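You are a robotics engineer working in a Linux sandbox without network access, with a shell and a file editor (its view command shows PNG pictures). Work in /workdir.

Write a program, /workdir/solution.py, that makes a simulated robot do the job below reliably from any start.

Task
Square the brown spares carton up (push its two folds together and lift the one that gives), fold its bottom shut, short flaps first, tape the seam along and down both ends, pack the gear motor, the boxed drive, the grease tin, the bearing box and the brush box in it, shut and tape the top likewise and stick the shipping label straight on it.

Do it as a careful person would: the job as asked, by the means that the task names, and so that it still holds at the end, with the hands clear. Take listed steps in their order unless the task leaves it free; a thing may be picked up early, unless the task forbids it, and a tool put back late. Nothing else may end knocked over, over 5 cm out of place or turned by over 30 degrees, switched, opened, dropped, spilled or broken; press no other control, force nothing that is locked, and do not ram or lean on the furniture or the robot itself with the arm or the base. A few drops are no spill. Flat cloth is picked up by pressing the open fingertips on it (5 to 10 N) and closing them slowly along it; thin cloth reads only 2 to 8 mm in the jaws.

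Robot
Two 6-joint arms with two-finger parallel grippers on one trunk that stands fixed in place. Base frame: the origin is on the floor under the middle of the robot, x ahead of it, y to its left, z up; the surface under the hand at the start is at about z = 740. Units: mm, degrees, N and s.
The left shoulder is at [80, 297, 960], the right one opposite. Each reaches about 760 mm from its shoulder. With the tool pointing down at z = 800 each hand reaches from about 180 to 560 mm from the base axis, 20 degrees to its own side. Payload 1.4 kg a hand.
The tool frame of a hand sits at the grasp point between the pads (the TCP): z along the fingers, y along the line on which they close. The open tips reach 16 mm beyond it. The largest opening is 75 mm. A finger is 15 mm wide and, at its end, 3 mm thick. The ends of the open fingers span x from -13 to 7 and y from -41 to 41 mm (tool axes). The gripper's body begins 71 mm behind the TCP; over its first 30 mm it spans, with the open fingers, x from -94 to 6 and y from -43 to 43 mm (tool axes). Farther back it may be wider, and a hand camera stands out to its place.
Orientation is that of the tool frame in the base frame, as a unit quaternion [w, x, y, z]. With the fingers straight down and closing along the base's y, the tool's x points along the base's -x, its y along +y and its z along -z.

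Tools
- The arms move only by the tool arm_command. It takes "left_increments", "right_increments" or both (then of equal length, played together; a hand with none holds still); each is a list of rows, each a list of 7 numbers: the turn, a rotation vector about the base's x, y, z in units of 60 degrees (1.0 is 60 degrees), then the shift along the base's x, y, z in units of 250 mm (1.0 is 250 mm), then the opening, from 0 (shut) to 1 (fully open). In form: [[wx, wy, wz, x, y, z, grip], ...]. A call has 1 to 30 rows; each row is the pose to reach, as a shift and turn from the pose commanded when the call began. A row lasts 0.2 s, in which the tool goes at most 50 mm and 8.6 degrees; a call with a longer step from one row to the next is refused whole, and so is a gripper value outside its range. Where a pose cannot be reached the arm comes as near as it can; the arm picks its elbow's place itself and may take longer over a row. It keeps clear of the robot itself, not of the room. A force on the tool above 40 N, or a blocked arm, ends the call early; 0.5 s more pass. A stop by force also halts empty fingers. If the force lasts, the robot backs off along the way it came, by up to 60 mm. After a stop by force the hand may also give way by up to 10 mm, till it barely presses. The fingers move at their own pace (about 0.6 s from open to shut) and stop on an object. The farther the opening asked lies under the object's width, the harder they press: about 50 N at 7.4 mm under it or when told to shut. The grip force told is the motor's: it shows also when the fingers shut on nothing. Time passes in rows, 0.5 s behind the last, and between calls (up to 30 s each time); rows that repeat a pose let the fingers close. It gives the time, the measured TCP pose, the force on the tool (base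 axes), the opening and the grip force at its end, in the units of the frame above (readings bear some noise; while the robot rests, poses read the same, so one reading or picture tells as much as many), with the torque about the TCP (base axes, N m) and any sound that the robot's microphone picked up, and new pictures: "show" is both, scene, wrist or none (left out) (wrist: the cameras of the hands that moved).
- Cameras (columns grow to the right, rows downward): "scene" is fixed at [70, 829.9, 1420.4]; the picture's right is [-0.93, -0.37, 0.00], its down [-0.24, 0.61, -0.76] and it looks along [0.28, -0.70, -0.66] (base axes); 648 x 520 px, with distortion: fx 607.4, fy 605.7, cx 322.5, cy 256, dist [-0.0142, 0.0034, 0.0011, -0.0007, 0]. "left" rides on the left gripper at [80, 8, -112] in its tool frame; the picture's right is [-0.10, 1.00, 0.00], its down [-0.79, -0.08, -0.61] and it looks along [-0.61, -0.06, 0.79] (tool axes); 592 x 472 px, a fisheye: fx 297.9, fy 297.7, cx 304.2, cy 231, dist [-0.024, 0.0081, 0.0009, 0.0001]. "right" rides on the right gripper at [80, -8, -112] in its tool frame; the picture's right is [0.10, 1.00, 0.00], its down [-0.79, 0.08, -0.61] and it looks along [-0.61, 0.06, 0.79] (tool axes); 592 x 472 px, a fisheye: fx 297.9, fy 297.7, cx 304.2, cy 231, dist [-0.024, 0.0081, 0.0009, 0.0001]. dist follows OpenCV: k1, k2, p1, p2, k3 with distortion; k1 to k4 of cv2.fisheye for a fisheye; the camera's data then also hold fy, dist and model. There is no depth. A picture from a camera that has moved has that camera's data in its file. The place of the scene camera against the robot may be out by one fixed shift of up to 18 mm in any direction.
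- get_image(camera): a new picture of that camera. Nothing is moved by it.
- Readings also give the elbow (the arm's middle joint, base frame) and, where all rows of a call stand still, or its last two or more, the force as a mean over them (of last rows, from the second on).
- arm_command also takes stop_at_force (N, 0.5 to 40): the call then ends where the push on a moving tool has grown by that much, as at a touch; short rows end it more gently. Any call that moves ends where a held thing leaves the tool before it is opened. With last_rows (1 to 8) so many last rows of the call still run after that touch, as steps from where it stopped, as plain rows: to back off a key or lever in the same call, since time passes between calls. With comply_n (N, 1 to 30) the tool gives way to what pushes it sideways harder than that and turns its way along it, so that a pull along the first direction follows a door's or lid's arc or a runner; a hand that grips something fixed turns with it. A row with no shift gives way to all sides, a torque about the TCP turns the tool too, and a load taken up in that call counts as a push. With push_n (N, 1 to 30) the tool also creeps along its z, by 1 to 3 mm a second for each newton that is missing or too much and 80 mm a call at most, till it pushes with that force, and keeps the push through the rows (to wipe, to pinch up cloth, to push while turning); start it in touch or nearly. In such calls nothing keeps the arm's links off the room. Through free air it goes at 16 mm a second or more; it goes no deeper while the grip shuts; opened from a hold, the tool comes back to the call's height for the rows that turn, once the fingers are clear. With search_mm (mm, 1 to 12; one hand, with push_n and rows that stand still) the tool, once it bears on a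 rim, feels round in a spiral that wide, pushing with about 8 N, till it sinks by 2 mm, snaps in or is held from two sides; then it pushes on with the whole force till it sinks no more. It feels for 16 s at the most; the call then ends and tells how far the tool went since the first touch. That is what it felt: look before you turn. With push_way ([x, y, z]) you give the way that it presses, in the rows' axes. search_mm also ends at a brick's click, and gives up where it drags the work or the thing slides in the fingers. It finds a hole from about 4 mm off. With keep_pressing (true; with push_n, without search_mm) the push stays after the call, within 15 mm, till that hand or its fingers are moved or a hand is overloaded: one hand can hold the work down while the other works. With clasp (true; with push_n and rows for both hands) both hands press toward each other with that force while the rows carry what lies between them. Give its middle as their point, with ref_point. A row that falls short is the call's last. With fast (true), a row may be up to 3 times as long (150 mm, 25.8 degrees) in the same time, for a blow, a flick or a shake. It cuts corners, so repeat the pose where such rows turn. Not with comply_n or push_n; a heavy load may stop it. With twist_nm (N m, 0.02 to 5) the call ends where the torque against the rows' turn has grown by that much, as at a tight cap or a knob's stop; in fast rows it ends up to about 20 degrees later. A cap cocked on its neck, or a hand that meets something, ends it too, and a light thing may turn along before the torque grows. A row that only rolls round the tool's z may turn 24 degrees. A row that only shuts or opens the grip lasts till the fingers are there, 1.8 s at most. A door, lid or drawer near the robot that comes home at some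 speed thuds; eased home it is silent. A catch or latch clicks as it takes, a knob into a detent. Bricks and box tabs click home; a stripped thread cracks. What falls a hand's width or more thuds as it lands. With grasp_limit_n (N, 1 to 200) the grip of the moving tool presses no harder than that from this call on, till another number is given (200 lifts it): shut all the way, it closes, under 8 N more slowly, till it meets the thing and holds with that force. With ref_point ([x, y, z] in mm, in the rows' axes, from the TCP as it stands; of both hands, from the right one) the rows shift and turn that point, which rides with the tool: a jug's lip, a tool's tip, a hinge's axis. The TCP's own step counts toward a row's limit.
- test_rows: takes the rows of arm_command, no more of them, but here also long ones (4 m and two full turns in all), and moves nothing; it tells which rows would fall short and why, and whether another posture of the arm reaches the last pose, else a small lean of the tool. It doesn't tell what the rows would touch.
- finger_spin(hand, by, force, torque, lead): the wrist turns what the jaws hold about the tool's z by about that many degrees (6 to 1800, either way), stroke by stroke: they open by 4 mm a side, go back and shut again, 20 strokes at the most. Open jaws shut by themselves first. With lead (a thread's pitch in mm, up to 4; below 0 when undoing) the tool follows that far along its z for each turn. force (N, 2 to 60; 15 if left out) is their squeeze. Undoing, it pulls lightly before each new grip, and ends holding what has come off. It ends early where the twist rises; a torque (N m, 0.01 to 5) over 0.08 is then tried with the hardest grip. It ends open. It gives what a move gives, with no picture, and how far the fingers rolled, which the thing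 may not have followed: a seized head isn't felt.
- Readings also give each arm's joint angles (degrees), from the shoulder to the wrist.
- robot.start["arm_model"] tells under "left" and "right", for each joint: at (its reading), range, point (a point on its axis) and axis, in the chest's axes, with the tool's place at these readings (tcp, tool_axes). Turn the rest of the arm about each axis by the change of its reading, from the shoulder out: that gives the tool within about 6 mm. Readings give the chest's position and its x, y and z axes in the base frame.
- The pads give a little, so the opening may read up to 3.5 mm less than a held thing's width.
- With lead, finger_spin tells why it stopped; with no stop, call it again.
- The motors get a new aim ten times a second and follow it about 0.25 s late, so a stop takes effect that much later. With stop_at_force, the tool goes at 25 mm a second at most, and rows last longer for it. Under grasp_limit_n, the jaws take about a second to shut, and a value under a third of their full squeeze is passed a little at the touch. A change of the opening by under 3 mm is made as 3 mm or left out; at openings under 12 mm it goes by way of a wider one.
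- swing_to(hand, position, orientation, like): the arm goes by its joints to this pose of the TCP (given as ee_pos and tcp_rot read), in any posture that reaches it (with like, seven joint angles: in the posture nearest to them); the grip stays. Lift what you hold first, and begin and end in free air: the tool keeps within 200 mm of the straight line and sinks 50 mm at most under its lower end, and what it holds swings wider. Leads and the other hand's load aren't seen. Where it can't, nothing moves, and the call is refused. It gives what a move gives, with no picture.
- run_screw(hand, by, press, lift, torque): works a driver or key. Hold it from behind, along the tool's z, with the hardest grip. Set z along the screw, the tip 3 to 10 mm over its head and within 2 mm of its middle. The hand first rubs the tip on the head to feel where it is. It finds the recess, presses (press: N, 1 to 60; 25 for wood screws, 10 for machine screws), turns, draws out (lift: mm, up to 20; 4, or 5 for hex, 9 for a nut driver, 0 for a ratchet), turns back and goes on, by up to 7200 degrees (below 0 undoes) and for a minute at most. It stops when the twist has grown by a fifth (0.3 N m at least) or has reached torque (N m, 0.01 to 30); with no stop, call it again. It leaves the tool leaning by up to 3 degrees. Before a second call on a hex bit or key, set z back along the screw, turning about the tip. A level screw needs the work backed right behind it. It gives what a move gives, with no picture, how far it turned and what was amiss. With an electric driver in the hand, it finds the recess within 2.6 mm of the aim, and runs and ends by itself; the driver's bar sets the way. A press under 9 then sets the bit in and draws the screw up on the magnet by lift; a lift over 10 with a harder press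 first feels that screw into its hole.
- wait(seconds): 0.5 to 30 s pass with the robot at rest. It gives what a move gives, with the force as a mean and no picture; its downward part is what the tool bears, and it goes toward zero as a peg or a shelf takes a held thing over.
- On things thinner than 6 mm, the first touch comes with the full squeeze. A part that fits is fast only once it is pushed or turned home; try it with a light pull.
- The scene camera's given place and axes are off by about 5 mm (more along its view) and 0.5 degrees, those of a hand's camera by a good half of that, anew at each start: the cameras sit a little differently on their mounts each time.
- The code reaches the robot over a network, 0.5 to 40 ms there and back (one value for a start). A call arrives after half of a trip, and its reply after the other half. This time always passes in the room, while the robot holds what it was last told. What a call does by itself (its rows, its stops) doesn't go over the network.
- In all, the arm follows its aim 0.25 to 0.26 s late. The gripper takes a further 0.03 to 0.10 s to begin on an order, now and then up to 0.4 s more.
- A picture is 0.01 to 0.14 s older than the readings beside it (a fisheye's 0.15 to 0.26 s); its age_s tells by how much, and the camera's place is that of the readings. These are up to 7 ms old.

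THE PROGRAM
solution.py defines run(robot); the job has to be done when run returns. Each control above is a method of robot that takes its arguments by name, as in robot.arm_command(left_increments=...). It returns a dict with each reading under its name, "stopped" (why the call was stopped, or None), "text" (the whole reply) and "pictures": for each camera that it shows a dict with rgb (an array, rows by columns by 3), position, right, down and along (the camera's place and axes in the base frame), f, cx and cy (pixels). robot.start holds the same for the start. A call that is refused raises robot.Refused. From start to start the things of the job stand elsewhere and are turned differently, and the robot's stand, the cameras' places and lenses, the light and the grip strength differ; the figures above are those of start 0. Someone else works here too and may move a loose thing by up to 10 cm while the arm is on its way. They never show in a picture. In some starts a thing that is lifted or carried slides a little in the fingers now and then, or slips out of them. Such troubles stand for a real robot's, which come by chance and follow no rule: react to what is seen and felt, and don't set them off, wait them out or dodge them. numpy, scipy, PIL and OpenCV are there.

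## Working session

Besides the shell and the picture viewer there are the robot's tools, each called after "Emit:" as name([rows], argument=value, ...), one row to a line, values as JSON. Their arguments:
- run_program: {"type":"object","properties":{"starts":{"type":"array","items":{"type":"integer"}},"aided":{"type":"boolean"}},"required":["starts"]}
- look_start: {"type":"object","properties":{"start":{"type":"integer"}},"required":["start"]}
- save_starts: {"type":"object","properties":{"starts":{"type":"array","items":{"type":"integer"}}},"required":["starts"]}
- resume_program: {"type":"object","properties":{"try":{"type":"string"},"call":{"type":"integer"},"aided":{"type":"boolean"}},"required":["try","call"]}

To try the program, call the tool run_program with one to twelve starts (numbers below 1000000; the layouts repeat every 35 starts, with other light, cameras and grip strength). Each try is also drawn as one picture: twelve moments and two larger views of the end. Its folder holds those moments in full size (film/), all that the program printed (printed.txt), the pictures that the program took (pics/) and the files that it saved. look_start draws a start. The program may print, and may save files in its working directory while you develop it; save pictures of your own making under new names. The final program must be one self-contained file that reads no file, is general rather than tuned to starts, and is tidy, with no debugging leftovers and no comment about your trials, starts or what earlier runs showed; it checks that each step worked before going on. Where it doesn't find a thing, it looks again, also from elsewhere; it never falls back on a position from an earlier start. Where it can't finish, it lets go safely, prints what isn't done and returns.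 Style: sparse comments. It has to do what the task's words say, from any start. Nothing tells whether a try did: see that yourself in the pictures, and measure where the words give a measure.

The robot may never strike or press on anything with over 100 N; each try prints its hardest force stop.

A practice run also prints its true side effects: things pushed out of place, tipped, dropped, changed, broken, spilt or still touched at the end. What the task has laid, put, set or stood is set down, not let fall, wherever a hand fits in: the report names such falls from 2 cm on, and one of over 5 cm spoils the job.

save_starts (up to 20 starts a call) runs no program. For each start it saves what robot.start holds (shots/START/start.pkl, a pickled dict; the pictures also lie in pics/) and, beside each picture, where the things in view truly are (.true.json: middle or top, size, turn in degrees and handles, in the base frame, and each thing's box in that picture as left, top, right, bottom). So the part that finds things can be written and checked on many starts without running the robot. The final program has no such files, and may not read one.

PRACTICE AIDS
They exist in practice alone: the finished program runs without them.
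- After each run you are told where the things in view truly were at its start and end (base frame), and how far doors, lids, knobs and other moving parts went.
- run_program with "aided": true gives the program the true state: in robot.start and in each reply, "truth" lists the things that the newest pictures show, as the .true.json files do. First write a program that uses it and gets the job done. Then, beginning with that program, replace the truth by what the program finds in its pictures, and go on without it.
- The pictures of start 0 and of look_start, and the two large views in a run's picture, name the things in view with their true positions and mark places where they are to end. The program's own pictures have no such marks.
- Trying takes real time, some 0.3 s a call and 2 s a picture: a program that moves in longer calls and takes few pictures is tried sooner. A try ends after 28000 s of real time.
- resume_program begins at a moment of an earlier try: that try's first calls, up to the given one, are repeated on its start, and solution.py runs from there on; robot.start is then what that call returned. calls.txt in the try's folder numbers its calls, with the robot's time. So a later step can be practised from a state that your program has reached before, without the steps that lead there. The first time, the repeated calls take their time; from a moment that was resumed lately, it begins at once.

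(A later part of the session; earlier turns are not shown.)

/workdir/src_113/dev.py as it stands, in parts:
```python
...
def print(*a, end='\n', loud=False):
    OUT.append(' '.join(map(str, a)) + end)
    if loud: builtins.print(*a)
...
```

Emit:
run_program(starts=[70,71,72,73,74,75,76,77,78,79,80,81])

```text
start 70: the program ran to its end; ended at 959 s after 473 calls; force stops 0; side effects: none; picture: runs/113_start70/film.png
truly, at the start (base frame, mm): brown spares carton middle [306.0, 88.0, 742.0], turned -78.0 degrees; gear motor middle [311.0, -376.0, 760.0], turned 22.0 degrees; brown spares carton inside top [262.0, 80.0, 823.0], turned -78.0 degrees; boxed drive middle [294.0, 433.0, 756.0], turned -154.0 degrees; grease tin middle [425.0, -377.0, 760.0], turned 178.0 degrees; bearing box middle [464.0, 373.0, 754.0], turned 94.0 degrees; brush box middle [532.0, 153.0, 751.0], turned 51.0 degrees; shipping label middle [555.0, 337.0, 815.0], turned -98.0 degrees; red tape gun middle [453.0, -222.0, 769.0], turned 10.0 degrees; brown spares carton right bottom flap middle [259.0, -120.0, 745.0], turned to -0.0 degrees (shut 90.0, open 0.0); brown spares carton right wall middle [345.0, -103.0, 745.0], turned to 2.0 degrees (shut 90.0, open 0.0); brown spares carton back bottom flap middle [248.0, -86.0, 751.0], turned to 0.0 degrees (shut 90.0, open 0.0); brown spares carton back wall middle [338.0, -68.0, 751.0], turned to 178.0 degrees (shut 90.0, open 0.0); brown spares carton back top flap middle [427.0, -50.0, 751.0], turned to 0.0 degrees (shut 90.0, open 0.0)
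truly, at the end (base frame, mm): brown spares carton middle [439.0, 80.0, 792.0], turned -29.0 degrees; shipping label middle [418.0, 37.0, 845.0], turned -119.0 degrees; brown spares carton left top flap middle [332.0, 45.0, 839.0], turned to 90.0 degrees (shut 90.0, open 0.0); brown spares carton back top flap middle [378.0, -27.0, 843.0], turned to 90.2 degrees (shut 90.0, open 0.0); brown spares carton left wall middle [296.0, 65.0, 792.0], turned to 90.6 degrees (shut 90.0, open 0.0); brown spares carton back wall middle [358.0, -63.0, 792.0], turned to 89.4 degrees (shut 90.0, open 0.0); brown spares carton front top flap middle [419.0, 44.0, 843.0], turned to 90.3 degrees (shut 90.0, open 0.0); red tape gun middle [466.0, -214.0, 769.0], turned 11.0 degrees; brown spares carton right top flap middle [465.0, -28.0, 839.0], turned to 90.0 degrees (shut 90.0, open 0.0); brown spares carton right wall middle [501.0, -48.0, 792.0], turned to 90.6 degrees (shut 90.0, open 0.0); label feeder middle [580.0, 334.0, 777.0], turned -98.0 degrees
truly, parts that move: brown spares carton right bottom flap turns from 90 (shut) to 0 (open) degrees: -0 at the start, -0 to 146.8 on the way, 89.7 at the end; brown spares carton right wall turns from 90 (shut) to 0 (open) degrees: 2 at the start, 2 to 92 on the way, 90.6 at the end; brown spares carton back bottom flap turns from 90 (shut) to 0 (open) degrees: 0 at the start, -3.5 to 90.3 on the way, 90 at the end; brown spares carton back wall turns from 90 (shut) to 0 (open) degrees: 178 at the start, 45 to 178 on the way, 89.4 at the end; brown spares carton back top flap turns from 90 (shut) to 0 (open) degrees: 0 at the start, -7.8 to 90.3 on the way, 90.2 at the end; brown spares carton left wall turns from 90 (shut) to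 0 (open) degrees: 2 at the start, 2 to 135 on the way, 90.6 at the end; brown spares carton left top flap turns from 90 (shut) to 0 (open) degrees: 0 at the start, -73.1 to 127.4 on the way, 90 at the end; brown spares carton left bottom flap turns from 90 (shut) to 0 (open) degrees: 0 at the start, 0 to 141.4 on the way, 89.7 at the end

start 71: the program ran to its end; ended at 919 s after 445 calls; force stops 0; side effects: none; picture: runs/113_start71/film.png
truly, at the start (base frame, mm): brown spares carton middle [391.0, 66.0, 742.0], turned -86.0 degrees; gear motor middle [335.0, -458.0, 760.0], turned -75.0 degrees; brown spares carton inside top [346.0, 63.0, 823.0], turned -86.0 degrees; boxed drive middle [310.0, 331.0, 756.0], turned -178.0 degrees; grease tin middle [478.0, -464.0, 760.0], turned 87.0 degrees; bearing box middle [414.0, 459.0, 754.0], turned 63.0 degrees; brush box middle [475.0, 320.0, 751.0], turned -141.0 degrees; shipping label middle [614.0, 288.0, 815.0], turned -102.0 degrees; brown spares carton left bottom flap middle [301.0, 95.0, 748.0], turned to 0.0 degrees (shut 90.0, open 0.0); brown spares carton left wall middle [388.0, 101.0, 748.0], turned to 2.0 degrees (shut 90.0, open 0.0); brown spares carton left top flap middle [475.0, 107.0, 748.0], turned to 0.0 degrees (shut 90.0, open 0.0); brown spares carton front bottom flap middle [299.0, 60.0, 742.0], turned to 0.0 degrees (shut 90.0, open 0.0); brown spares carton front top flap middle [482.0, 72.0, 742.0], turned to 0.0 degrees (shut 90.0, open 0.0); red tape gun middle [509.0, -275.0, 769.0], turned 26.0 degrees; label feeder middle [640.0, 283.0, 777.0], turned -102.0 degrees; brown spares carton right bottom flap middle [316.0, -134.0, 745.0], turned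 to -0.0 degrees (shut 90.0, open 0.0)
truly, at the end (base frame, mm): brown spares carton middle [446.0, 56.0, 792.0], turned -29.0 degrees; shipping label middle [427.0, 11.0, 845.0], turned -119.0 degrees; brown spares carton back top flap middle [386.0, -52.0, 843.0], turned to 90.2 degrees (shut 90.0, open 0.0); brown spares carton back wall middle [366.0, -87.0, 792.0], turned to 90.1 degrees (shut 90.0, open 0.0); brown spares carton left top flap middle [340.0, 21.0, 839.0], turned to 90.0 degrees (shut 90.0, open 0.0); brown spares carton left wall middle [304.0, 41.0, 792.0], turned to 89.9 degrees (shut 90.0, open 0.0); brown spares carton front top flap middle [426.0, 20.0, 843.0], turned to 90.3 degrees (shut 90.0, open 0.0); brown spares carton right top flap middle [473.0, -53.0, 839.0], turned to 90.0 degrees (shut 90.0, open 0.0); red tape gun middle [507.0, -269.0, 769.0], turned 26.0 degrees; brown spares carton right wall middle [508.0, -73.0, 792.0], turned to 89.9 degrees (shut 90.0, open 0.0); label feeder middle [640.0, 283.0, 777.0], turned -102.0 degrees
truly, parts that move: brown spares carton left bottom flap turns from 90 (shut) to 0 (open) degrees: 0 at the start, 0 to 143.1 on the way, 89.7 at the end; brown spares carton left wall turns from 90 (shut) to 0 (open) degrees: 2 at the start, 2 to 135 on the way, 89.9 at the end; brown spares carton left top flap turns from 90 (shut) to 0 (open) degrees: 0 at the start, -73.7 to 127.2 on the way, 90 at the end; brown spares carton front bottom flap turns from 90 (shut) to 0 (open) degrees: 0 at the start, -5.5 to 90.3 on the way, 90 at the end; brown spares carton front top flap turns from 90 (shut) to 0 (open) degrees: 0 at the start, -1.9 to 90.3 on the way, 90.3 at the end; brown spares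 carton right bottom flap turns from 90 (shut) to 0 (open) degrees: -0 at the start, -0 to 144.6 on the way, 89.7 at the end; brown spares carton back bottom flap turns from 90 (shut) to 0 (open) degrees: 0 at the start, -3.3 to 90.3 on the way, 90 at the end; brown spares carton right wall turns from 90 (shut) to 0 (open) degrees: 2 at the start, 2 to 135 on the way, 89.9 at the end

start 72: the program ran to its end; ended at 1217 s after 614 calls; force stops 0; side effects: none; picture: runs/113_start72/film.png
truly, at the start (base frame, mm): brown spares carton middle [523.0, 211.0, 742.0], turned -109.0 degrees; gear motor middle [473.0, -277.0, 760.0], turned 7.0 degrees; brown spares carton inside top [480.0, 226.0, 823.0], turned -109.0 degrees; boxed drive middle [522.0, 407.0, 756.0], turned 80.0 degrees; grease tin middle [566.0, -283.0, 760.0], turned 164.0 degrees; bearing box middle [577.0, 588.0, 754.0], turned 179.0 degrees; brush box middle [393.0, 453.0, 751.0], turned -47.0 degrees; shipping label middle [642.0, 466.0, 815.0], turned -107.0 degrees; brown spares carton right bottom flap middle [377.0, 55.0, 745.0], turned to -0.0 degrees (shut 90.0, open 0.0); brown spares carton back bottom flap middle [384.0, 90.0, 751.0], turned to 0.0 degrees (shut 90.0, open 0.0); brown spares carton back wall middle [471.0, 60.0, 751.0], turned to 178.0 degrees (shut 90.0, open 0.0); brown spares carton back top flap middle [557.0, 30.0, 751.0], turned to 0.0 degrees (shut 90.0, open 0.0); brown spares carton front bottom flap middle [436.0, 241.0, 742.0], turned to 0.0 degrees (shut 90.0, open 0.0); brown spares carton left bottom flap middle [451.0, 273.0, 748.0], turned to 0.0 degrees (shut 90.0, open 0.0); brown spares carton left wall middle [534.0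, 244.0, 748.0], turned to 2.0 degrees (shut 90.0, open 0.0); red tape gun middle [604.0, -129.0, 769.0], turned 4.0 degrees
truly, at the end (base frame, mm): brown spares carton middle [482.0, 141.0, 792.0], turned -21.0 degrees; shipping label middle [465.0, 98.0, 845.0], turned -109.0 degrees; brown spares carton left top flap middle [382.0, 91.0, 839.0], turned to 90.0 degrees (shut 90.0, open 0.0); brown spares carton left wall middle [343.0, 106.0, 792.0], turned to 90.0 degrees (shut 90.0, open 0.0); brown spares carton front top flap middle [467.0, 103.0, 843.0], turned to 90.3 degrees (shut 90.0, open 0.0); brown spares carton back top flap middle [438.0, 26.0, 843.0], turned to 90.2 degrees (shut 90.0, open 0.0); brown spares carton back wall middle [424.0, -12.0, 792.0], turned to 90.0 degrees (shut 90.0, open 0.0); brown spares carton right top flap middle [524.0, 38.0, 839.0], turned to 90.0 degrees (shut 90.0, open 0.0)
truly, parts that move: brown spares carton right bottom flap turns from 90 (shut) to 0 (open) degrees: -0 at the start, -0 to 144.2 on the way, 89.7 at the end; brown spares carton back bottom flap turns from 90 (shut) to 0 (open) degrees: 0 at the start, -3.4 to 90.3 on the way, 90 at the end; brown spares carton back wall turns from 90 (shut) to 0 (open) degrees: 178 at the start, 45 to 178 on the way, 90 at the end; brown spares carton back top flap turns from 90 (shut) to 0 (open) degrees: 0 at the start, -8.4 to 90.3 on the way, 90.2 at the end; brown spares carton front bottom flap turns from 90 (shut) to 0 (open) degrees: 0 at the start, -2.1 to 90.3 on the way, 90 at the end; brown spares carton left bottom flap turns from 90 (shut) to 0 (open) degrees: 0 at the start, 0 to 145.9 on the way, 89.7 at the end; brown spares carton left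 wall turns from 90 (shut) to 0 (open) degrees: 2 at the start, 2 to 135 on the way, 90 at the end; brown spares carton right wall turns from 90 (shut) to 0 (open) degrees: 2 at the start, 2 to 92.5 on the way, 90 at the end

start 73: the program ran to its end; ended at 1007 s after 501 calls; force stops 1, the hardest at 45 N; side effects: none; picture: runs/113_start73/film.png
truly, at the start (base frame, mm): brown spares carton middle [485.0, 180.0, 742.0], turned -90.0 degrees; gear motor middle [365.0, -367.0, 760.0], turned 75.0 degrees; brown spares carton inside top [440.0, 180.0, 823.0], turned -90.0 degrees; boxed drive middle [359.0, 504.0, 756.0], turned 76.0 degrees; grease tin middle [607.0, -336.0, 760.0], turned 38.0 degrees; bearing box middle [502.0, 378.0, 754.0], turned 21.0 degrees; brush box middle [404.0, 419.0, 751.0], turned 16.0 degrees; shipping label middle [605.0, 395.0, 815.0], turned -90.0 degrees; red tape gun middle [509.0, -196.0, 769.0], turned 10.0 degrees; brown spares carton left bottom flap middle [398.0, 215.0, 748.0], turned to 0.0 degrees (shut 90.0, open 0.0); brown spares carton right bottom flap middle [398.0, -15.0, 745.0], turned to -0.0 degrees (shut 90.0, open 0.0)
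truly, at the end (base frame, mm): brown spares carton middle [440.0, 80.0, 792.0], turned -31.0 degrees; shipping label middle [419.0, 35.0, 845.0], turned -121.0 degrees; brown spares carton left top flap middle [334.0, 49.0, 839.0], turned to 90.0 degrees (shut 90.0, open 0.0); brown spares carton left wall middle [299.0, 69.0, 792.0], turned to 88.9 degrees (shut 90.0, open 0.0); brown spares carton back top flap middle [379.0, -27.0, 843.0], turned to 90.2 degrees (shut 90.0, open 0.0); brown spares carton front top flap middle [419.0, 45.0, 843.0], turned to 90.3 degrees (shut 90.0, open 0.0); brown spares carton back wall middle [359.0, -62.0, 792.0], turned to 91.1 degrees (shut 90.0, open 0.0); brown spares carton right top flap middle [464.0, -30.0, 839.0], turned to 90.0 degrees (shut 90.0, open 0.0); red tape gun middle [512.0, -191.0, 769.0], turned 10.0 degrees; brown spares carton right wall middle [500.0, -51.0, 792.0], turned to 88.9 degrees (shut 90.0, open 0.0); label feeder middle [630.0, 395.0, 777.0], turned -90.0 degrees
truly, parts that move: brown spares carton left bottom flap turns from 90 (shut) to 0 (open) degrees: 0 at the start, 0 to 143 on the way, 89.7 at the end; brown spares carton right bottom flap turns from 90 (shut) to 0 (open) degrees: -0 at the start, -0 to 142.2 on the way, 89.7 at the end; brown spares carton front bottom flap turns from 90 (shut) to 0 (open) degrees: 0 at the start, -3.8 to 90.3 on the way, 90 at the end; brown spares carton left wall turns from 90 (shut) to 0 (open) degrees: 2 at the start, 2 to 135 on the way, 88.9 at the end; brown spares carton back bottom flap turns from 90 (shut) to 0 (open) degrees: 0 at the start, -3.2 to 90.3 on the way, 90 at the end; brown spares carton left top flap turns from 90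 (shut) to 0 (open) degrees: 0 at the start, -72.7 to 127.3 on the way, 90 at the end; brown spares carton front top flap turns from 90 (shut) to 0 (open) degrees: 0 at the start, -2.7 to 90.3 on the way, 90.3 at the end; brown spares carton right wall turns from 90 (shut) to 0 (open) degrees: 2 at the start, 2 to 135 on the way, 88.9 at the end

start 74: the program ran to its end; ended at 986 s after 491 calls; force stops 0; side effects: none; picture: runs/113_start74/film.png
truly, at the start (base frame, mm): brown spares carton middle [485.0, 80.0, 742.0], turned -90.0 degrees; gear motor middle [432.0, -445.0, 760.0], turned 63.0 degrees; brown spares carton inside top [440.0, 80.0, 823.0], turned -90.0 degrees; boxed drive middle [483.0, 433.0, 756.0], turned 19.0 degrees; grease tin middle [615.0, -428.0, 760.0], turned 2.0 degrees; bearing box middle [488.0, 323.0, 754.0], turned 118.0 degrees; brush box middle [681.0, 168.0, 751.0], turned -39.0 degrees; shipping label middle [605.0, 295.0, 815.0], turned -90.0 degrees; red tape gun middle [509.0, -296.0, 769.0], turned 10.0 degrees; brown spares carton right bottom flap middle [398.0, -115.0, 745.0], turned to -0.0 degrees (shut 90.0, open 0.0); brown spares carton back bottom flap middle [394.0, -80.0, 751.0], turned to 0.0 degrees (shut 90.0, open 0.0)
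truly, at the end (base frame, mm): brown spares carton middle [424.0, 66.0, 792.0], turned -27.0 degrees; shipping label middle [401.0, 16.0, 845.0], turned -117.0 degrees; brown spares carton back top flap middle [370.0, -44.0, 843.0], turned to 90.2 degrees (shut 90.0, open 0.0); brown spares carton back wall middle [351.0, -81.0, 792.0], turned to 90.2 degrees (shut 90.0, open 0.0); brown spares carton left top flap middle [320.0, 27.0, 839.0], turned to 90.0 degrees (shut 90.0, open 0.0); brown spares carton front top flap middle [406.0, 30.0, 843.0], turned to 90.3 degrees (shut 90.0, open 0.0); brown spares carton left wall middle [283.0, 45.0, 792.0], turned to 89.8 degrees (shut 90.0, open 0.0); brown spares carton right top flap middle [456.0, -41.0, 839.0], turned to 90.0 degrees (shut 90.0, open 0.0); red tape gun middle [509.0, -296.0, 769.0], turned 11.0 degrees; brown spares carton right wall middle [492.0, -60.0, 792.0], turned to 89.8 degrees (shut 90.0, open 0.0); label feeder middle [631.0, 295.0, 777.0], turned -90.0 degrees
truly, parts that move: brown spares carton right bottom flap turns from 90 (shut) to 0 (open) degrees: -0 at the start, -0 to 142.4 on the way, 89.7 at the end; brown spares carton back bottom flap turns from 90 (shut) to 0 (open) degrees: 0 at the start, -3.2 to 90.3 on the way, 90 at the end; brown spares carton left bottom flap turns from 90 (shut) to 0 (open) degrees: 0 at the start, 0 to 143.4 on the way, 89.7 at the end; brown spares carton front bottom flap turns from 90 (shut) to 0 (open) degrees: 0 at the start, -2.3 to 90.3 on the way, 90 at the end; brown spares carton left wall turns from 90 (shut) to 0 (open) degrees: 2 at the start, 2 to 135 on the way, 89.8 at the end; brown spares carton right wall turns from 90 (shut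) to 0 (open) degrees: 2 at the start, 2 to 135 on the way, 89.8 at the end; brown spares carton back wall turns from 90 (shut) to 0 (open) degrees: 178 at the start, 45 to 178 on the way, 90.2 at the end; brown spares carton left top flap turns from 90 (shut) to 0 (open) degrees: 0 at the start, -73.9 to 126.9 on the way, 90 at the end

start 75: the program ran to its end; ended at 1055 s after 526 calls; force stops 1, the hardest at 40 N; side effects: none; picture: runs/113_start75/film.png
truly, at the start (base frame, mm): brown spares carton middle [385.0, 80.0, 742.0], turned -90.0 degrees; gear motor middle [311.0, -405.0, 760.0], turned -94.0 degrees; brown spares carton inside top [340.0, 80.0, 823.0], turned -90.0 degrees; boxed drive middle [587.0, 87.0, 756.0], turned -173.0 degrees; grease tin middle [374.0, -472.0, 760.0], turned 178.0 degrees; bearing box middle [252.0, 440.0, 754.0], turned -60.0 degrees; brush box middle [502.0, 400.0, 751.0], turned -91.0 degrees; shipping label middle [505.0, 295.0, 815.0], turned -90.0 degrees; red tape gun middle [409.0, -296.0, 769.0], turned 10.0 degrees; brown spares carton right wall middle [385.0, -115.0, 745.0], turned to 2.0 degrees (shut 90.0, open 0.0); label feeder middle [531.0, 295.0, 777.0], turned -90.0 degrees; brown spares carton right bottom flap middle [298.0, -115.0, 745.0], turned to -0.0 degrees (shut 90.0, open 0.0); brown spares carton back wall middle [385.0, -80.0, 751.0], turned to 178.0 degrees (shut 90.0, open 0.0); brown spares carton back bottom flap middle [294.0, -80.0, 751.0], turned to 0.0 degrees (shut 90.0, open 0.0)
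truly, at the end (base frame, mm): brown spares carton middle [534.0, 60.0, 792.0], turned -21.0 degrees; shipping label middle [617.0, 86.0, 740.0], turned 49.0 degrees; red tape gun middle [416.0, -290.0, 769.0], turned 12.0 degrees; brown spares carton back top flap middle [489.0, -54.0, 843.0], turned to 90.2 degrees (shut 90.0, open 0.0); brown spares carton back wall middle [474.0, -92.0, 792.0], turned to 89.8 degrees (shut 90.0, open 0.0); label feeder middle [531.0, 295.0, 777.0], turned -90.0 degrees; brown spares carton left top flap middle [433.0, 11.0, 839.0], turned to 89.9 degrees (shut 90.0, open 0.0); brown spares carton left wall middle [395.0, 26.0, 792.0], turned to 90.2 degrees (shut 90.0, open 0.0); brown spares carton front top flap middle [519.0, 22.0, 843.0], turned to 90.2 degrees (shut 90.0, open 0.0)
truly, parts that move: brown spares carton right wall turns from 90 (shut) to 0 (open) degrees: 2 at the start, 2 to 91.9 on the way, 90.2 at the end; brown spares carton right bottom flap turns from 90 (shut) to 0 (open) degrees: -0 at the start, -0 to 146.5 on the way, 89.7 at the end; brown spares carton back wall turns from 90 (shut) to 0 (open) degrees: 178 at the start, 45 to 178 on the way, 89.8 at the end; brown spares carton back bottom flap turns from 90 (shut) to 0 (open) degrees: 0 at the start, -3.4 to 90.3 on the way, 90 at the end; brown spares carton left bottom flap turns from 90 (shut) to 0 (open) degrees: 0 at the start, 0 to 144.2 on the way, 89.7 at the end; brown spares carton left wall turns from 90 (shut) to 0 (open) degrees: 2 at the start, 2 to 135 on the way, 90.2 at the end; brown spares carton front bottom flap turns from 90 (shut) to 0 (open) degrees: 0 at the start, -6 to 90.3 on the way, 90 at the end; brown spares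 carton left top flap turns from 90 (shut) to 0 (open) degrees: 0 at the start, -73 to 127.6 on the way, 89.9 at the end
Stopped, since the label feeder is not where it was. Not done: stick the label on; rub the label down.

start 76: the program ran to its end; ended at 944 s after 460 calls; force stops 0; side effects: none; picture: runs/113_start76/film.png
truly, at the start (base frame, mm): brown spares carton middle [385.0, 80.0, 742.0], turned -90.0 degrees; gear motor middle [311.0, -405.0, 760.0], turned -94.0 degrees; brown spares carton inside top [340.0, 80.0, 823.0], turned -90.0 degrees; boxed drive middle [362.0, 272.0, 756.0], turned 123.0 degrees; grease tin middle [509.0, -427.0, 760.0], turned -96.0 degrees; bearing box middle [326.0, 384.0, 754.0], turned -171.0 degrees; brush box middle [443.0, 428.0, 751.0], turned 85.0 degrees; shipping label middle [505.0, 295.0, 815.0], turned -90.0 degrees; red tape gun middle [409.0, -296.0, 769.0], turned 10.0 degrees; brown spares carton left bottom flap middle [298.0, 115.0, 748.0], turned to 0.0 degrees (shut 90.0, open 0.0); brown spares carton left wall middle [385.0, 115.0, 748.0], turned to 2.0 degrees (shut 90.0, open 0.0); label feeder middle [531.0, 295.0, 777.0], turned -90.0 degrees; brown spares carton front bottom flap middle [294.0, 80.0, 742.0], turned to 0.0 degrees (shut 90.0, open 0.0); brown spares carton left top flap middle [472.0, 115.0, 748.0], turned to 0.0 degrees (shut 90.0, open 0.0); brown spares carton front top flap middle [476.0, 80.0, 742.0], turned to 0.0 degrees (shut 90.0, open 0.0); brown spares carton right bottom flap middle [298.0, -115.0, 745.0], turned to -0.0 degrees (shut 90.0, open 0.0)
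truly, at the end (base frame, mm): brown spares carton middle [440.0, 80.0, 792.0], turned -26.0 degrees; shipping label middle [419.0, 31.0, 845.0], turned -116.0 degrees; red tape gun middle [418.0, -292.0, 769.0], turned 10.0 degrees; brown spares carton left top flap middle [334.0, 40.0, 839.0], turned to 90.0 degrees (shut 90.0, open 0.0); brown spares carton back top flap middle [384.0, -30.0, 843.0], turned to 90.2 degrees (shut 90.0, open 0.0); brown spares carton back wall middle [366.0, -66.0, 792.0], turned to 89.5 degrees (shut 90.0, open 0.0); brown spares carton left wall middle [298.0, 58.0, 792.0], turned to 90.5 degrees (shut 90.0, open 0.0); brown spares carton front top flap middle [421.0, 43.0, 843.0], turned to 90.3 degrees (shut 90.0, open 0.0); label feeder middle [530.0, 295.0, 777.0], turned -90.0 degrees; brown spares carton right top flap middle [471.0, -27.0, 839.0], turned to 90.0 degrees (shut 90.0, open 0.0); brown spares carton right wall middle [507.0, -45.0, 792.0], turned to 90.5 degrees (shut 90.0, open 0.0)
truly, parts that move: brown spares carton left bottom flap turns from 90 (shut) to 0 (open) degrees: 0 at the start, 0 to 143.4 on the way, 89.7 at the end; brown spares carton left wall turns from 90 (shut) to 0 (open) degrees: 2 at the start, 2 to 135 on the way, 90.5 at the end; brown spares carton front bottom flap turns from 90 (shut) to 0 (open) degrees: 0 at the start, -2.6 to 90.3 on the way, 90 at the end; brown spares carton left top flap turns from 90 (shut) to 0 (open) degrees: 0 at the start, -73.1 to 124.3 on the way, 90 at the end; brown spares carton front top flap turns from 90 (shut) to 0 (open) degrees: 0 at the start, -1.5 to 90.3 on the way, 90.3 at the end; brown spares carton right bottom flap turns from 90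 (shut) to 0 (open) degrees: -0 at the start, -0 to 146.1 on the way, 89.7 at the end; brown spares carton back bottom flap turns from 90 (shut) to 0 (open) degrees: 0 at the start, -3.6 to 90.3 on the way, 90 at the end; brown spares carton right wall turns from 90 (shut) to 0 (open) degrees: 2 at the start, 2 to 135 on the way, 90.5 at the end

start 77: the program ran to its end; ended at 928 s after 445 calls; force stops 0; side effects: none; picture: runs/113_start77/film.png
truly, at the start (base frame, mm): gear motor middle [269.0, -492.0, 760.0], turned 179.0 degrees; brown spares carton inside top [276.0, 19.0, 823.0], turned -93.0 degrees; boxed drive middle [405.0, 271.0, 756.0], turned -11.0 degrees; grease tin middle [568.0, -505.0, 760.0], turned 53.0 degrees; bearing box middle [302.0, 240.0, 754.0], turned 55.0 degrees; brush box middle [352.0, 368.0, 751.0], turned 55.0 degrees; shipping label middle [529.0, 239.0, 815.0], turned -79.0 degrees; brown spares carton left wall middle [322.0, 52.0, 748.0], turned to 2.0 degrees (shut 90.0, open 0.0); brown spares carton left bottom flap middle [235.0, 56.0, 748.0], turned to 0.0 degrees (shut 90.0, open 0.0); brown spares carton left top flap middle [410.0, 47.0, 748.0], turned to 0.0 degrees (shut 90.0, open 0.0); brown spares carton front bottom flap middle [229.0, 22.0, 742.0], turned to 0.0 degrees (shut 90.0, open 0.0); brown spares carton front top flap middle [412.0, 12.0, 742.0], turned to 0.0 degrees (shut 90.0, open 0.0); red tape gun middle [465.0, -347.0, 769.0], turned 2.0 degrees; label feeder middle [555.0, 244.0, 777.0], turned -79.0 degrees; brown spares carton back wall middle [312.0, -143.0, 751.0], turned to 178.0 degrees (shut 90.0, open 0.0); brown spares carton back bottom flap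 middle [221.0, -138.0, 751.0], turned to 0.0 degrees (shut 90.0, open 0.0)
truly, at the end (base frame, mm): brown spares carton middle [427.0, 82.0, 792.0], turned -25.0 degrees; shipping label middle [411.0, 34.0, 845.0], turned -116.0 degrees; brown spares carton left top flap middle [325.0, 40.0, 839.0], turned to 90.0 degrees (shut 90.0, open 0.0); brown spares carton back top flap middle [379.0, -31.0, 843.0], turned to 90.2 degrees (shut 90.0, open 0.0); brown spares carton back wall middle [362.0, -68.0, 792.0], turned to 91.2 degrees (shut 90.0, open 0.0); brown spares carton front top flap middle [410.0, 45.0, 843.0], turned to 90.3 degrees (shut 90.0, open 0.0); red tape gun middle [476.0, -335.0, 769.0], turned 3.0 degrees; brown spares carton left wall middle [288.0, 56.0, 792.0], turned to 88.8 degrees (shut 90.0, open 0.0); brown spares carton right top flap middle [463.0, -25.0, 839.0], turned to 90.0 degrees (shut 90.0, open 0.0); label feeder middle [554.0, 244.0, 777.0], turned -79.0 degrees; brown spares carton right wall middle [500.0, -41.0, 792.0], turned to 88.8 degrees (shut 90.0, open 0.0)
truly, parts that move: brown spares carton left wall turns from 90 (shut) to 0 (open) degrees: 2 at the start, 2 to 135 on the way, 88.8 at the end; brown spares carton left bottom flap turns from 90 (shut) to 0 (open) degrees: 0 at the start, 0 to 150.2 on the way, 89.7 at the end; brown spares carton left top flap turns from 90 (shut) to 0 (open) degrees: 0 at the start, -73.2 to 132.5 on the way, 90 at the end; brown spares carton front bottom flap turns from 90 (shut) to 0 (open) degrees: 0 at the start, -6 to 90.3 on the way, 90 at the end; brown spares carton front top flap turns from 90 (shut) to 0 (open) degrees: 0 at the start, -3 to 90.3 on the way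, 90.3 at the end; brown spares carton back wall turns from 90 (shut) to 0 (open) degrees: 178 at the start, 45 to 178 on the way, 91.2 at the end; brown spares carton back bottom flap turns from 90 (shut) to 0 (open) degrees: 0 at the start, -4.6 to 90.3 on the way, 90 at the end; brown spares carton right wall turns from 90 (shut) to 0 (open) degrees: 2 at the start, 2 to 135 on the way, 88.8 at the end

start 78: the program ran to its end; ended at 1145 s after 580 calls; force stops 0; side effects: none; picture: runs/113_start78/film.png
truly, at the start (base frame, mm): brown spares carton middle [488.0, 54.0, 742.0], turned -67.0 degrees; gear motor middle [438.0, -447.0, 760.0], turned -79.0 degrees; brown spares carton inside top [447.0, 36.0, 823.0], turned -67.0 degrees; boxed drive middle [416.0, 347.0, 756.0], turned 94.0 degrees; grease tin middle [668.0, -451.0, 760.0], turned -133.0 degrees; bearing box middle [459.0, 238.0, 754.0], turned -150.0 degrees; brush box middle [561.0, 355.0, 751.0], turned 91.0 degrees; shipping label middle [675.0, 303.0, 815.0], turned -69.0 degrees; brown spares carton front bottom flap middle [404.0, 18.0, 742.0], turned to 0.0 degrees (shut 90.0, open 0.0); brown spares carton back bottom flap middle [468.0, -129.0, 751.0], turned to 0.0 degrees (shut 90.0, open 0.0); brown spares carton left bottom flap middle [394.0, 52.0, 748.0], turned to 0.0 degrees (shut 90.0, open 0.0); brown spares carton left wall middle [474.0, 86.0, 748.0], turned to 2.0 degrees (shut 90.0, open 0.0); brown spares carton right bottom flap middle [485.0, -160.0, 745.0], turned to -0.0 degrees (shut 90.0, open 0.0); brown spares carton left top flap middle [555.0, 121.0, 748.0], turned to 0.0 degrees (shut 90.0, open 0.0); brown spares carton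 back wall middle [551.0, -93.0, 751.0], turned to 178.0 degrees (shut 90.0, open 0.0); brown spares carton right wall middle [565.0, -125.0, 745.0], turned to 2.0 degrees (shut 90.0, open 0.0)
truly, at the end (base frame, mm): brown spares carton middle [490.0, 61.0, 792.0], turned -28.0 degrees; shipping label middle [675.0, 303.0, 815.0], turned -69.0 degrees; brown spares carton back top flap middle [431.0, -47.0, 843.0], turned to 90.2 degrees (shut 90.0, open 0.0); brown spares carton back wall middle [412.0, -83.0, 792.0], turned to 89.1 degrees (shut 90.0, open 0.0); brown spares carton left top flap middle [383.0, 24.0, 839.0], turned to 90.0 degrees (shut 90.0, open 0.0); brown spares carton left wall middle [347.0, 43.0, 792.0], turned to 90.9 degrees (shut 90.0, open 0.0); brown spares carton front top flap middle [471.0, 25.0, 843.0], turned to 90.3 degrees (shut 90.0, open 0.0); brown spares carton right top flap middle [519.0, -46.0, 839.0], turned to 90.0 degrees (shut 90.0, open 0.0); red tape gun middle [591.0, -298.0, 769.0], turned 9.0 degrees; brown spares carton right wall middle [554.0, -65.0, 792.0], turned to 90.9 degrees (shut 90.0, open 0.0)
truly, parts that move: brown spares carton front bottom flap turns from 90 (shut) to 0 (open) degrees: 0 at the start, -2.1 to 90.3 on the way, 90 at the end; brown spares carton back bottom flap turns from 90 (shut) to 0 (open) degrees: 0 at the start, -2.4 to 90.3 on the way, 90 at the end; brown spares carton left bottom flap turns from 90 (shut) to 0 (open) degrees: 0 at the start, 0 to 138.9 on the way, 89.7 at the end; brown spares carton left wall turns from 90 (shut) to 0 (open) degrees: 2 at the start, 2 to 135 on the way, 90.9 at the end; brown spares carton right bottom flap turns from 90 (shut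) to 0 (open) degrees: -0 at the start, -0 to 144.2 on the way, 89.7 at the end; brown spares carton left top flap turns from 90 (shut) to 0 (open) degrees: 0 at the start, -72.8 to 121.3 on the way, 90 at the end; brown spares carton back wall turns from 90 (shut) to 0 (open) degrees: 178 at the start, 45 to 178 on the way, 89.1 at the end; brown spares carton right wall turns from 90 (shut) to 0 (open) degrees: 2 at the start, 2 to 135 on the way, 90.9 at the end
Stopped, since it does not take effect. Not done: stick the label on; rub the label down.

start 79: the program ran to its end; ended at 971 s after 478 calls; force stops 0; side effects: none; picture: runs/113_start79/film.png
truly, at the start (base frame, mm): gear motor middle [477.0, -348.0, 760.0], turned -40.0 degrees; brown spares carton inside top [490.0, 180.0, 823.0], turned -90.0 degrees; boxed drive middle [480.0, 353.0, 756.0], turned 50.0 degrees; grease tin middle [641.0, -350.0, 760.0], turned 135.0 degrees; bearing box middle [518.0, 530.0, 754.0], turned -102.0 degrees; brush box middle [398.0, 492.0, 751.0], turned -9.0 degrees; shipping label middle [655.0, 395.0, 815.0], turned -90.0 degrees; brown spares carton back bottom flap middle [444.0, 20.0, 751.0], turned to 0.0 degrees (shut 90.0, open 0.0); brown spares carton right bottom flap middle [448.0, -15.0, 745.0], turned to -0.0 degrees (shut 90.0, open 0.0); brown spares carton left bottom flap middle [448.0, 215.0, 748.0], turned to 0.0 degrees (shut 90.0, open 0.0); brown spares carton right wall middle [535.0, -15.0, 745.0], turned to 2.0 degrees (shut 90.0, open 0.0); brown spares carton back wall middle [535.0, 20.0, 751.0], turned to 178.0 degrees (shut 90.0, open 0.0); brown spares carton front bottom flap middle [444.0,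 180.0, 742.0], turned to 0.0 degrees (shut 90.0, open 0.0); brown spares carton left wall middle [535.0, 215.0, 748.0], turned to 2.0 degrees (shut 90.0, open 0.0); red tape gun middle [559.0, -196.0, 769.0], turned 10.0 degrees; brown spares carton right top flap middle [622.0, -15.0, 745.0], turned to -0.0 degrees (shut 90.0, open 0.0)
truly, at the end (base frame, mm): brown spares carton middle [488.0, 83.0, 792.0], turned -26.0 degrees; shipping label middle [463.0, 33.0, 845.0], turned -116.0 degrees; brown spares carton left top flap middle [384.0, 43.0, 839.0], turned to 90.0 degrees (shut 90.0, open 0.0); brown spares carton left wall middle [347.0, 60.0, 792.0], turned to 89.8 degrees (shut 90.0, open 0.0); brown spares carton back top flap middle [435.0, -28.0, 843.0], turned to 90.1 degrees (shut 90.0, open 0.0); brown spares carton back wall middle [417.0, -64.0, 792.0], turned to 90.2 degrees (shut 90.0, open 0.0); brown spares carton front top flap middle [470.0, 47.0, 843.0], turned to 90.3 degrees (shut 90.0, open 0.0); brown spares carton right top flap middle [521.0, -23.0, 839.0], turned to 90.0 degrees (shut 90.0, open 0.0); red tape gun middle [567.0, -183.0, 769.0], turned 12.0 degrees; brown spares carton right wall middle [558.0, -41.0, 792.0], turned to 89.8 degrees (shut 90.0, open 0.0)
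truly, parts that move: brown spares carton back bottom flap turns from 90 (shut) to 0 (open) degrees: 0 at the start, -2.5 to 90.3 on the way, 90 at the end; brown spares carton right bottom flap turns from 90 (shut) to 0 (open) degrees: -0 at the start, -0 to 144.5 on the way, 89.7 at the end; brown spares carton left bottom flap turns from 90 (shut) to 0 (open) degrees: 0 at the start, 0 to 147.2 on the way, 89.7 at the end; brown spares carton right wall turns from 90 (shut) to 0 (open) degrees: 2 at the start, 2 to 135 on the way, 89.8 at the end; brown spares carton back wall turns from 90 (shut) to 0 (open) degrees: 178 at the start, 45 to 178 on the way, 90.2 at the end; brown spares carton front bottom flap turns from 90 (shut) to 0 (open) degrees: 0 at the start, -2.2 to 90.3 on the way, 90 at the end; brown spares carton left wall turns from 90 (shut) to 0 (open) degrees: 2 at the start, 2 to 135 on the way, 89.8 at the end; brown spares carton right top flap turns from 90 (shut) to 0 (open) degrees: -0 at the start, -73.5 to 128.8 on the way, 90 at the end

start 80: the program ran to its end; ended at 987 s after 476 calls; force stops 1, the hardest at 40 N; side effects: none; picture: runs/113_start80/film.png
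truly, at the start (base frame, mm): brown spares carton middle [485.0, 130.0, 742.0], turned -90.0 degrees; gear motor middle [547.0, -428.0, 760.0], turned 8.0 degrees; brown spares carton inside top [440.0, 130.0, 823.0], turned -90.0 degrees; boxed drive middle [455.0, 317.0, 756.0], turned -110.0 degrees; grease tin middle [415.0, -430.0, 760.0], turned 8.0 degrees; bearing box middle [344.0, 483.0, 754.0], turned -127.0 degrees; brush box middle [437.0, 407.0, 751.0], turned 62.0 degrees; shipping label middle [605.0, 345.0, 815.0], turned -90.0 degrees; red tape gun middle [509.0, -246.0, 769.0], turned 10.0 degrees; brown spares carton right bottom flap middle [398.0, -65.0, 745.0], turned to -0.0 degrees (shut 90.0, open 0.0); brown spares carton back bottom flap middle [394.0, -30.0, 751.0], turned to 0.0 degrees (shut 90.0, open 0.0); brown spares carton right wall middle [485.0, -65.0, 745.0], turned to 2.0 degrees (shut 90.0, open 0.0); brown spares carton left bottom flap middle [398.0, 165.0, 748.0], turned to 0.0 degrees (shut 90.0, open 0.0)
truly, at the end (base frame, mm): brown spares carton middle [426.0, 89.0, 792.0], turned -27.0 degrees; shipping label middle [405.0, 42.0, 846.0], turned -117.0 degrees; brown spares carton left top flap middle [321.0, 51.0, 839.0], turned to 90.0 degrees (shut 90.0, open 0.0); brown spares carton front top flap middle [407.0, 53.0, 843.0], turned to 90.3 degrees (shut 90.0, open 0.0); brown spares carton left wall middle [285.0, 69.0, 792.0], turned to 89.8 degrees (shut 90.0, open 0.0); brown spares carton back top flap middle [370.0, -21.0, 843.0], turned to 89.5 degrees (shut 90.0, open 0.0); brown spares carton back wall middle [352.0, -57.0, 792.0], turned to 90.2 degrees (shut 90.0, open 0.0); brown spares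 carton right top flap middle [457.0, -18.0, 839.0], turned to 90.0 degrees (shut 90.0, open 0.0); red tape gun middle [525.0, -241.0, 769.0], turned 10.0 degrees; label feeder middle [631.0, 345.0, 777.0], turned -90.0 degrees
truly, parts that move: brown spares carton right bottom flap turns from 90 (shut) to 0 (open) degrees: -0 at the start, -0 to 145.3 on the way, 89.7 at the end; brown spares carton back bottom flap turns from 90 (shut) to 0 (open) degrees: 0 at the start, -2.8 to 90.3 on the way, 90 at the end; brown spares carton right wall turns from 90 (shut) to 0 (open) degrees: 2 at the start, 2 to 91.9 on the way, 89.8 at the end; brown spares carton left bottom flap turns from 90 (shut) to 0 (open) degrees: 0 at the start, 0 to 142.2 on the way, 89.7 at the end; brown spares carton front bottom flap turns from 90 (shut) to 0 (open) degrees: 0 at the start, -2.3 to 90.3 on the way, 90 at the end; brown spares carton left wall turns from 90 (shut) to 0 (open) degrees: 2 at the start, 2 to 135 on the way, 89.8 at the end; brown spares carton left top flap turns from 90 (shut) to 0 (open) degrees: 0 at the start, -73.2 to 130 on the way, 90 at the end; brown spares carton back wall turns from 90 (shut) to 0 (open) degrees: 178 at the start, 45 to 178 on the way, 90.2 at the end

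start 81: the program ran to its end; ended at 964 s after 472 calls; force stops 0; side effects: none; picture: runs/113_start81/film.png
truly, at the start (base frame, mm): gear motor middle [336.0, -418.0, 760.0], turned 79.0 degrees; brown spares carton inside top [409.0, 108.0, 823.0], turned -77.0 degrees; boxed drive middle [350.0, 323.0, 756.0], turned -147.0 degrees; grease tin middle [464.0, -408.0, 760.0], turned 76.0 degrees; bearing box middle [624.0, 452.0, 754.0], turned -142.0 degrees; brush box middle [486.0, 303.0, 751.0], turned 138.0 degrees; shipping label middle [610.0, 277.0, 815.0], turned -81.0 degrees; brown spares carton left bottom flap middle [360.0, 133.0, 748.0], turned to 0.0 degrees (shut 90.0, open 0.0); brown spares carton left wall middle [445.0, 153.0, 748.0], turned to 2.0 degrees (shut 90.0, open 0.0); brown spares carton front bottom flap middle [364.0, 98.0, 742.0], turned to 0.0 degrees (shut 90.0, open 0.0); brown spares carton left top flap middle [530.0, 173.0, 748.0], turned to 0.0 degrees (shut 90.0, open 0.0); brown spares carton front top flap middle [542.0, 139.0, 742.0], turned to 0.0 degrees (shut 90.0, open 0.0); red tape gun middle [482.0, -255.0, 769.0], turned 3.0 degrees; brown spares carton back bottom flap middle [400.0, -58.0, 751.0], turned to 0.0 degrees (shut 90.0, open 0.0); label feeder middle [635.0, 281.0, 777.0], turned -81.0 degrees; brown spares carton back wall middle [489.0, -37.0, 751.0], turned to 178.0 degrees (shut 90.0, open 0.0)
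truly, at the end (base frame, mm): brown spares carton middle [454.0, 54.0, 792.0], turned -30.0 degrees; shipping label middle [432.0, -1.0, 845.0], turned -121.0 degrees; brown spares carton back top flap middle [391.0, -52.0, 843.0], turned to 90.2 degrees (shut 90.0, open 0.0); brown spares carton left top flap middle [346.0, 21.0, 839.0], turned to 90.0 degrees (shut 90.0, open 0.0); brown spares carton back wall middle [371.0, -87.0, 792.0], turned to 89.3 degrees (shut 90.0, open 0.0); brown spares carton left wall middle [311.0, 41.0, 792.0], turned to 90.7 degrees (shut 90.0, open 0.0); brown spares carton front top flap middle [434.0, 19.0, 843.0], turned to 90.3 degrees (shut 90.0, open 0.0); red tape gun middle [493.0, -264.0, 769.0], turned 2.0 degrees; brown spares carton right top flap middle [479.0, -54.0, 839.0], turned to 90.0 degrees (shut 90.0, open 0.0); brown spares carton right wall middle [514.0, -74.0, 792.0], turned to 90.7 degrees (shut 90.0, open 0.0); label feeder middle [635.0, 281.0, 777.0], turned -81.0 degrees
truly, parts that move: brown spares carton left bottom flap turns from 90 (shut) to 0 (open) degrees: 0 at the start, 0 to 144.2 on the way, 89.7 at the end; brown spares carton left wall turns from 90 (shut) to 0 (open) degrees: 2 at the start, 2 to 135 on the way, 90.7 at the end; brown spares carton front bottom flap turns from 90 (shut) to 0 (open) degrees: 0 at the start, -5.5 to 90.3 on the way, 90 at the end; brown spares carton left top flap turns from 90 (shut) to 0 (open) degrees: 0 at the start, -73.8 to 127 on the way, 90 at the end; brown spares carton front top flap turns from 90 (shut) to 0 (open) degrees: 0 at the start, -2.7 to 90.3 on the way, 90.3 at the end; brown spares carton back bottom flap turns from 90 (shut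) to 0 (open) degrees: 0 at the start, -4.9 to 90.3 on the way, 90 at the end; brown spares carton back wall turns from 90 (shut) to 0 (open) degrees: 178 at the start, 45 to 178 on the way, 89.3 at the end; brown spares carton right bottom flap turns from 90 (shut) to 0 (open) degrees: -0 at the start, -0 to 145.3 on the way, 89.7 at the end
```

```bash
cd /workdir; ls runs/113_start75 runs/113_start78; ls runs/113_start75/pics | tail -50 | tr '\n' ' '; tail -110 runs/113_start75/calls.txt | cut -c1-200
```

```text
runs/113_start75:
calls.txt
film
film.png
pics
printed.txt
solution.py

runs/113_start78:
calls.txt
film
film.png
pics
printed.txt
solution.py
486_left.json 486_left.png 487_right.json 487_right.png 489_left.json 489_left.png 490_right.json 490_right.png 494_left.json 494_left.png 497_left.json 497_left.png 500_left.json 500_left.png 502_left.json 502_left.png 509_left.json 509_left.png 516_left.json 516_left.png 517_right.json 517_right.png 520_left.json 520_left.png 522_left.json 522_left.png 528_left.json 528_left.png 536_left.json 536_left.png 537_right.json 537_right.png 540_left.json 540_left.png 542_left.json 542_left.png 548_left.json 548_left.png 555_left.json 555_left.png 556_right.json 556_right.png 560_left.json 560_left.png 562_left.json 562_left.png 569_right.json 569_right.png 579_right.json 579_right.png 417 855.5 s arm_command
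418 857.5 s arm_command
419 857.5 s get_image
420 857.6 s get_image
421 860.8 s arm_command
422 860.8 s get_image
423 862.5 s arm_command
424 862.5 s get_image
425 864.4 s arm_command
426 864.5 s get_image
427 866.4 s arm_command
428 873.4 s arm_command
429 873.4 s get_image
430 875.2 s arm_command
431 877.6 s arm_command
432 878.7 s arm_command
433 881.3 s arm_command
434 885.3 s arm_command
435 885.3 s get_image
436 885.4 s get_image
437 889.7 s arm_command
438 889.7 s get_image
439 889.8 s get_image
440 893.4 s arm_command
441 900.5 s arm_command
442 903.5 s arm_command
443 903.5 s get_image
444 904.6 s arm_command
445 909.6 s arm_command
446 909.6 s get_image
447 910.7 s arm_command
448 913.9 s arm_command
449 913.9 s get_image
450 915.6 s arm_command
451 915.6 s get_image
452 917.5 s arm_command
453 918.4 s arm_command
454 920.0 s arm_command
455 924.3 s arm_command
456 928.1 s arm_command
457 928.1 s get_image
458 930.2 s arm_command
459 930.9 s arm_command
460 934.9 s arm_command
461 936.2 s arm_command
462 940.0 s arm_command
463 941.9 s arm_command
464 941.9 s get_image
465 942.0 s get_image
466 944.9 s arm_command
467 948.2 s arm_command
468 948.2 s get_image
469 950.0 s arm_command
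470 950.0 s get_image
471 951.9 s arm_command
472 952.8 s arm_command
473 954.7 s arm_command
474 959.0 s arm_command
475 962.4 s arm_command
476 962.4 s get_image
477 964.4 s arm_command
478 965.1 s arm_command
479 969.1 s arm_command
480 970.4 s arm_command
481 974.1 s arm_command
482 976.0 s arm_command
483 976.0 s get_image
484 976.1 s get_image
485 979.8 s arm_command
486 983.2 s arm_command
487 983.2 s get_image
488 985.1 s arm_command
489 985.1 s get_image
490 987.2 s arm_command
491 988.1 s arm_command
492 989.5 s arm_command
493 993.8 s arm_command
494 997.9 s arm_command
495 998.0 s get_image
496 1001.1 s arm_command
497 1001.9 s arm_command
498 1006.0 s arm_command
499 1007.4 s arm_command
500 1011.1 s arm_command
501 1013.1 s arm_command
502 1013.2 s get_image
503 1013.2 s get_image
504 1017.4 s arm_command
505 1020.5 s arm_command
506 1020.6 s get_image
507 1022.4 s arm_command
508 1022.4 s get_image
509 1024.2 s arm_command
510 1026.8 s arm_command
511 1027.9 s arm_command
512 1030.5 s arm_command
513 1032.8 s arm_command
514 1036.0 s arm_command
515 1036.0 s get_image
516 1038.9 s arm_command
517 1039.7 s arm_command
518 1041.2 s arm_command
519 1043.1 s arm_command
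520 1045.7 s arm_command
521 1047.0 s arm_command
522 1048.6 s arm_command
523 1050.8 s arm_command
524 1052.1 s arm_command
525 1052.2 s get_image
526 1054.6 s arm_command
```

View /workdir/runs/113_start75/film.png

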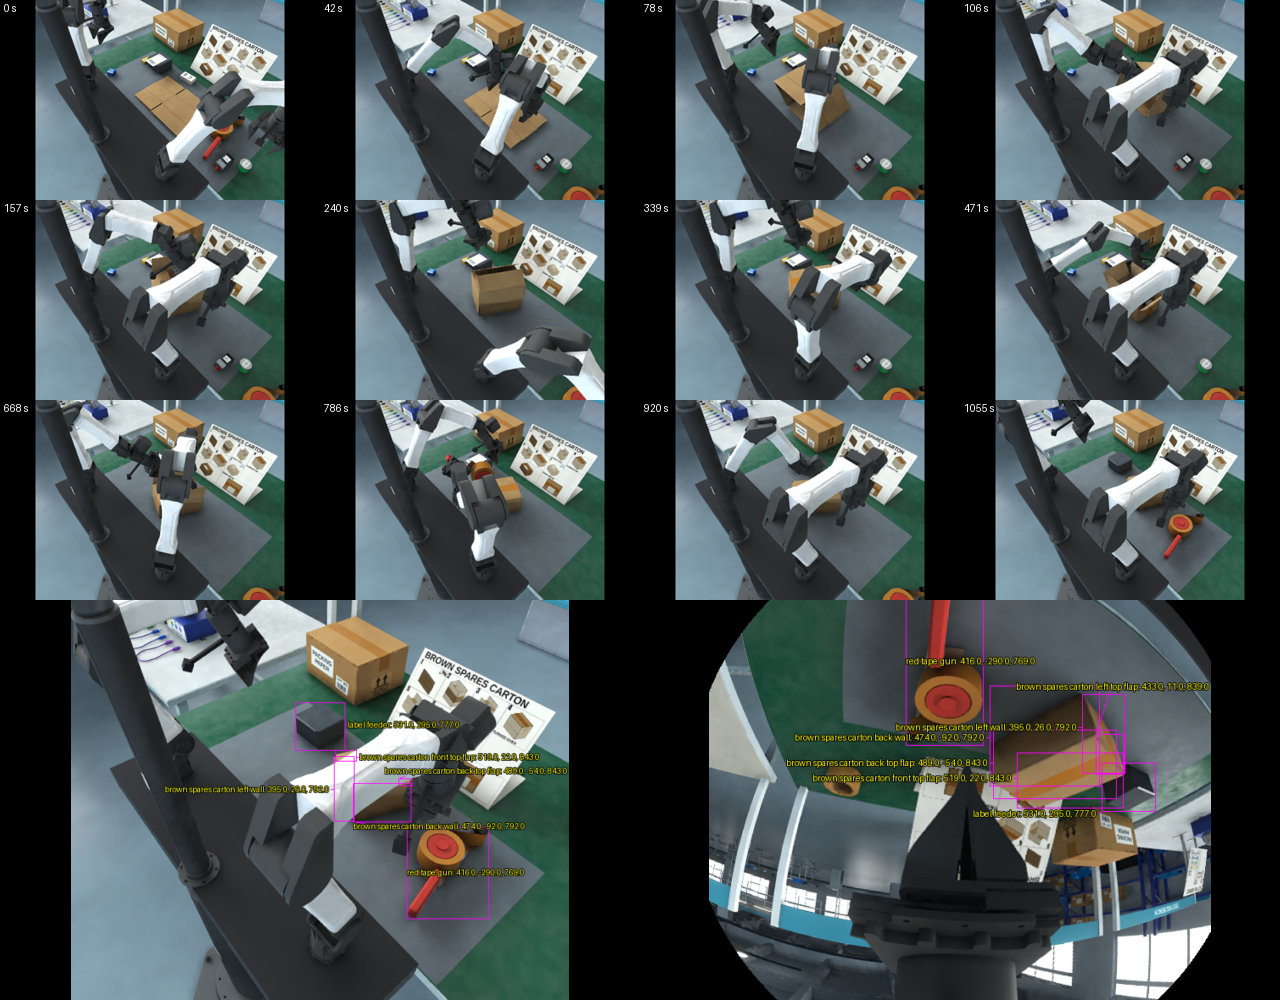

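```bash
cd /workdir; cat > dev/lastpics.py <<'E'
import sys,glob,os,cv2,numpy as np
d=sys.argv[1]; a,b=int(sys.argv[2]),int(sys.argv[3]); n=int(sys.argv[4]) if sys.argv[4:] else 4
fs=[f for f in sorted(glob.glob(d+'/pics/*.png')) if a<=int(os.path.basename(f)[:3])<=b]
ims=[]
for f in fs:
    im=cv2.resize(cv2.imread(f),(1600//n,1276//n),interpolation=cv2.INTER_AREA); cv2.putText(im,os.path.basename(f),(5,18),0,.55,(0,255,255),2); ims.append(im)
while len(ims)%n: ims.append(0*ims[0])
cv2.imwrite('/tmp/m.png',np.vstack([np.hstack(ims[i:i+n]) for i in range(0,len(ims),n)])); print(len(fs))
E
ls runs/113_start75/pics/*.png | tail -45 | xargs -n1 basename | tr '\n' ' '; python3 dev/lastpics.py runs/113_start75 445 502; sed -n 395,418p runs/113_start75/calls.txt | tr '\n' ';'
```

```text
368_left.png 369_right.png 384_left.png 385_right.png 404_left.png 405_right.png 407_right.png 420_left.png 427_left.png 450_right.png 452_left.png 453_right.png 456_left.png 458_left.png 469_left.png 470_right.png 472_left.png 474_left.png 476_left.png 480_left.png 486_left.png 487_right.png 489_left.png 490_right.png 494_left.png 497_left.png 500_left.png 502_left.png 509_left.png 516_left.png 517_right.png 520_left.png 522_left.png 528_left.png 536_left.png 537_right.png 540_left.png 542_left.png 548_left.png 555_left.png 556_right.png 560_left.png 562_left.png 569_right.png 579_right.png 19
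395 822.5 s arm_command;396 823.9 s arm_command;397 825.2 s arm_command;398 826.6 s arm_command;399 827.9 s arm_command;400 828.0 s get_image;401 832.4 s arm_command;402 832.4 s get_image;403 832.5 s get_image;404 837.1 s arm_command;405 840.5 s arm_command;406 840.5 s get_image;407 842.6 s arm_command;408 842.7 s get_image;409 844.4 s arm_command;410 845.1 s arm_command;411 846.4 s arm_command;412 847.1 s swing_to;413 847.9 s swing_to;414 849.0 s arm_command;415 851.6 s arm_command;416 852.9 s arm_command;417 855.5 s arm_command;418 857.5 s arm_command;
```

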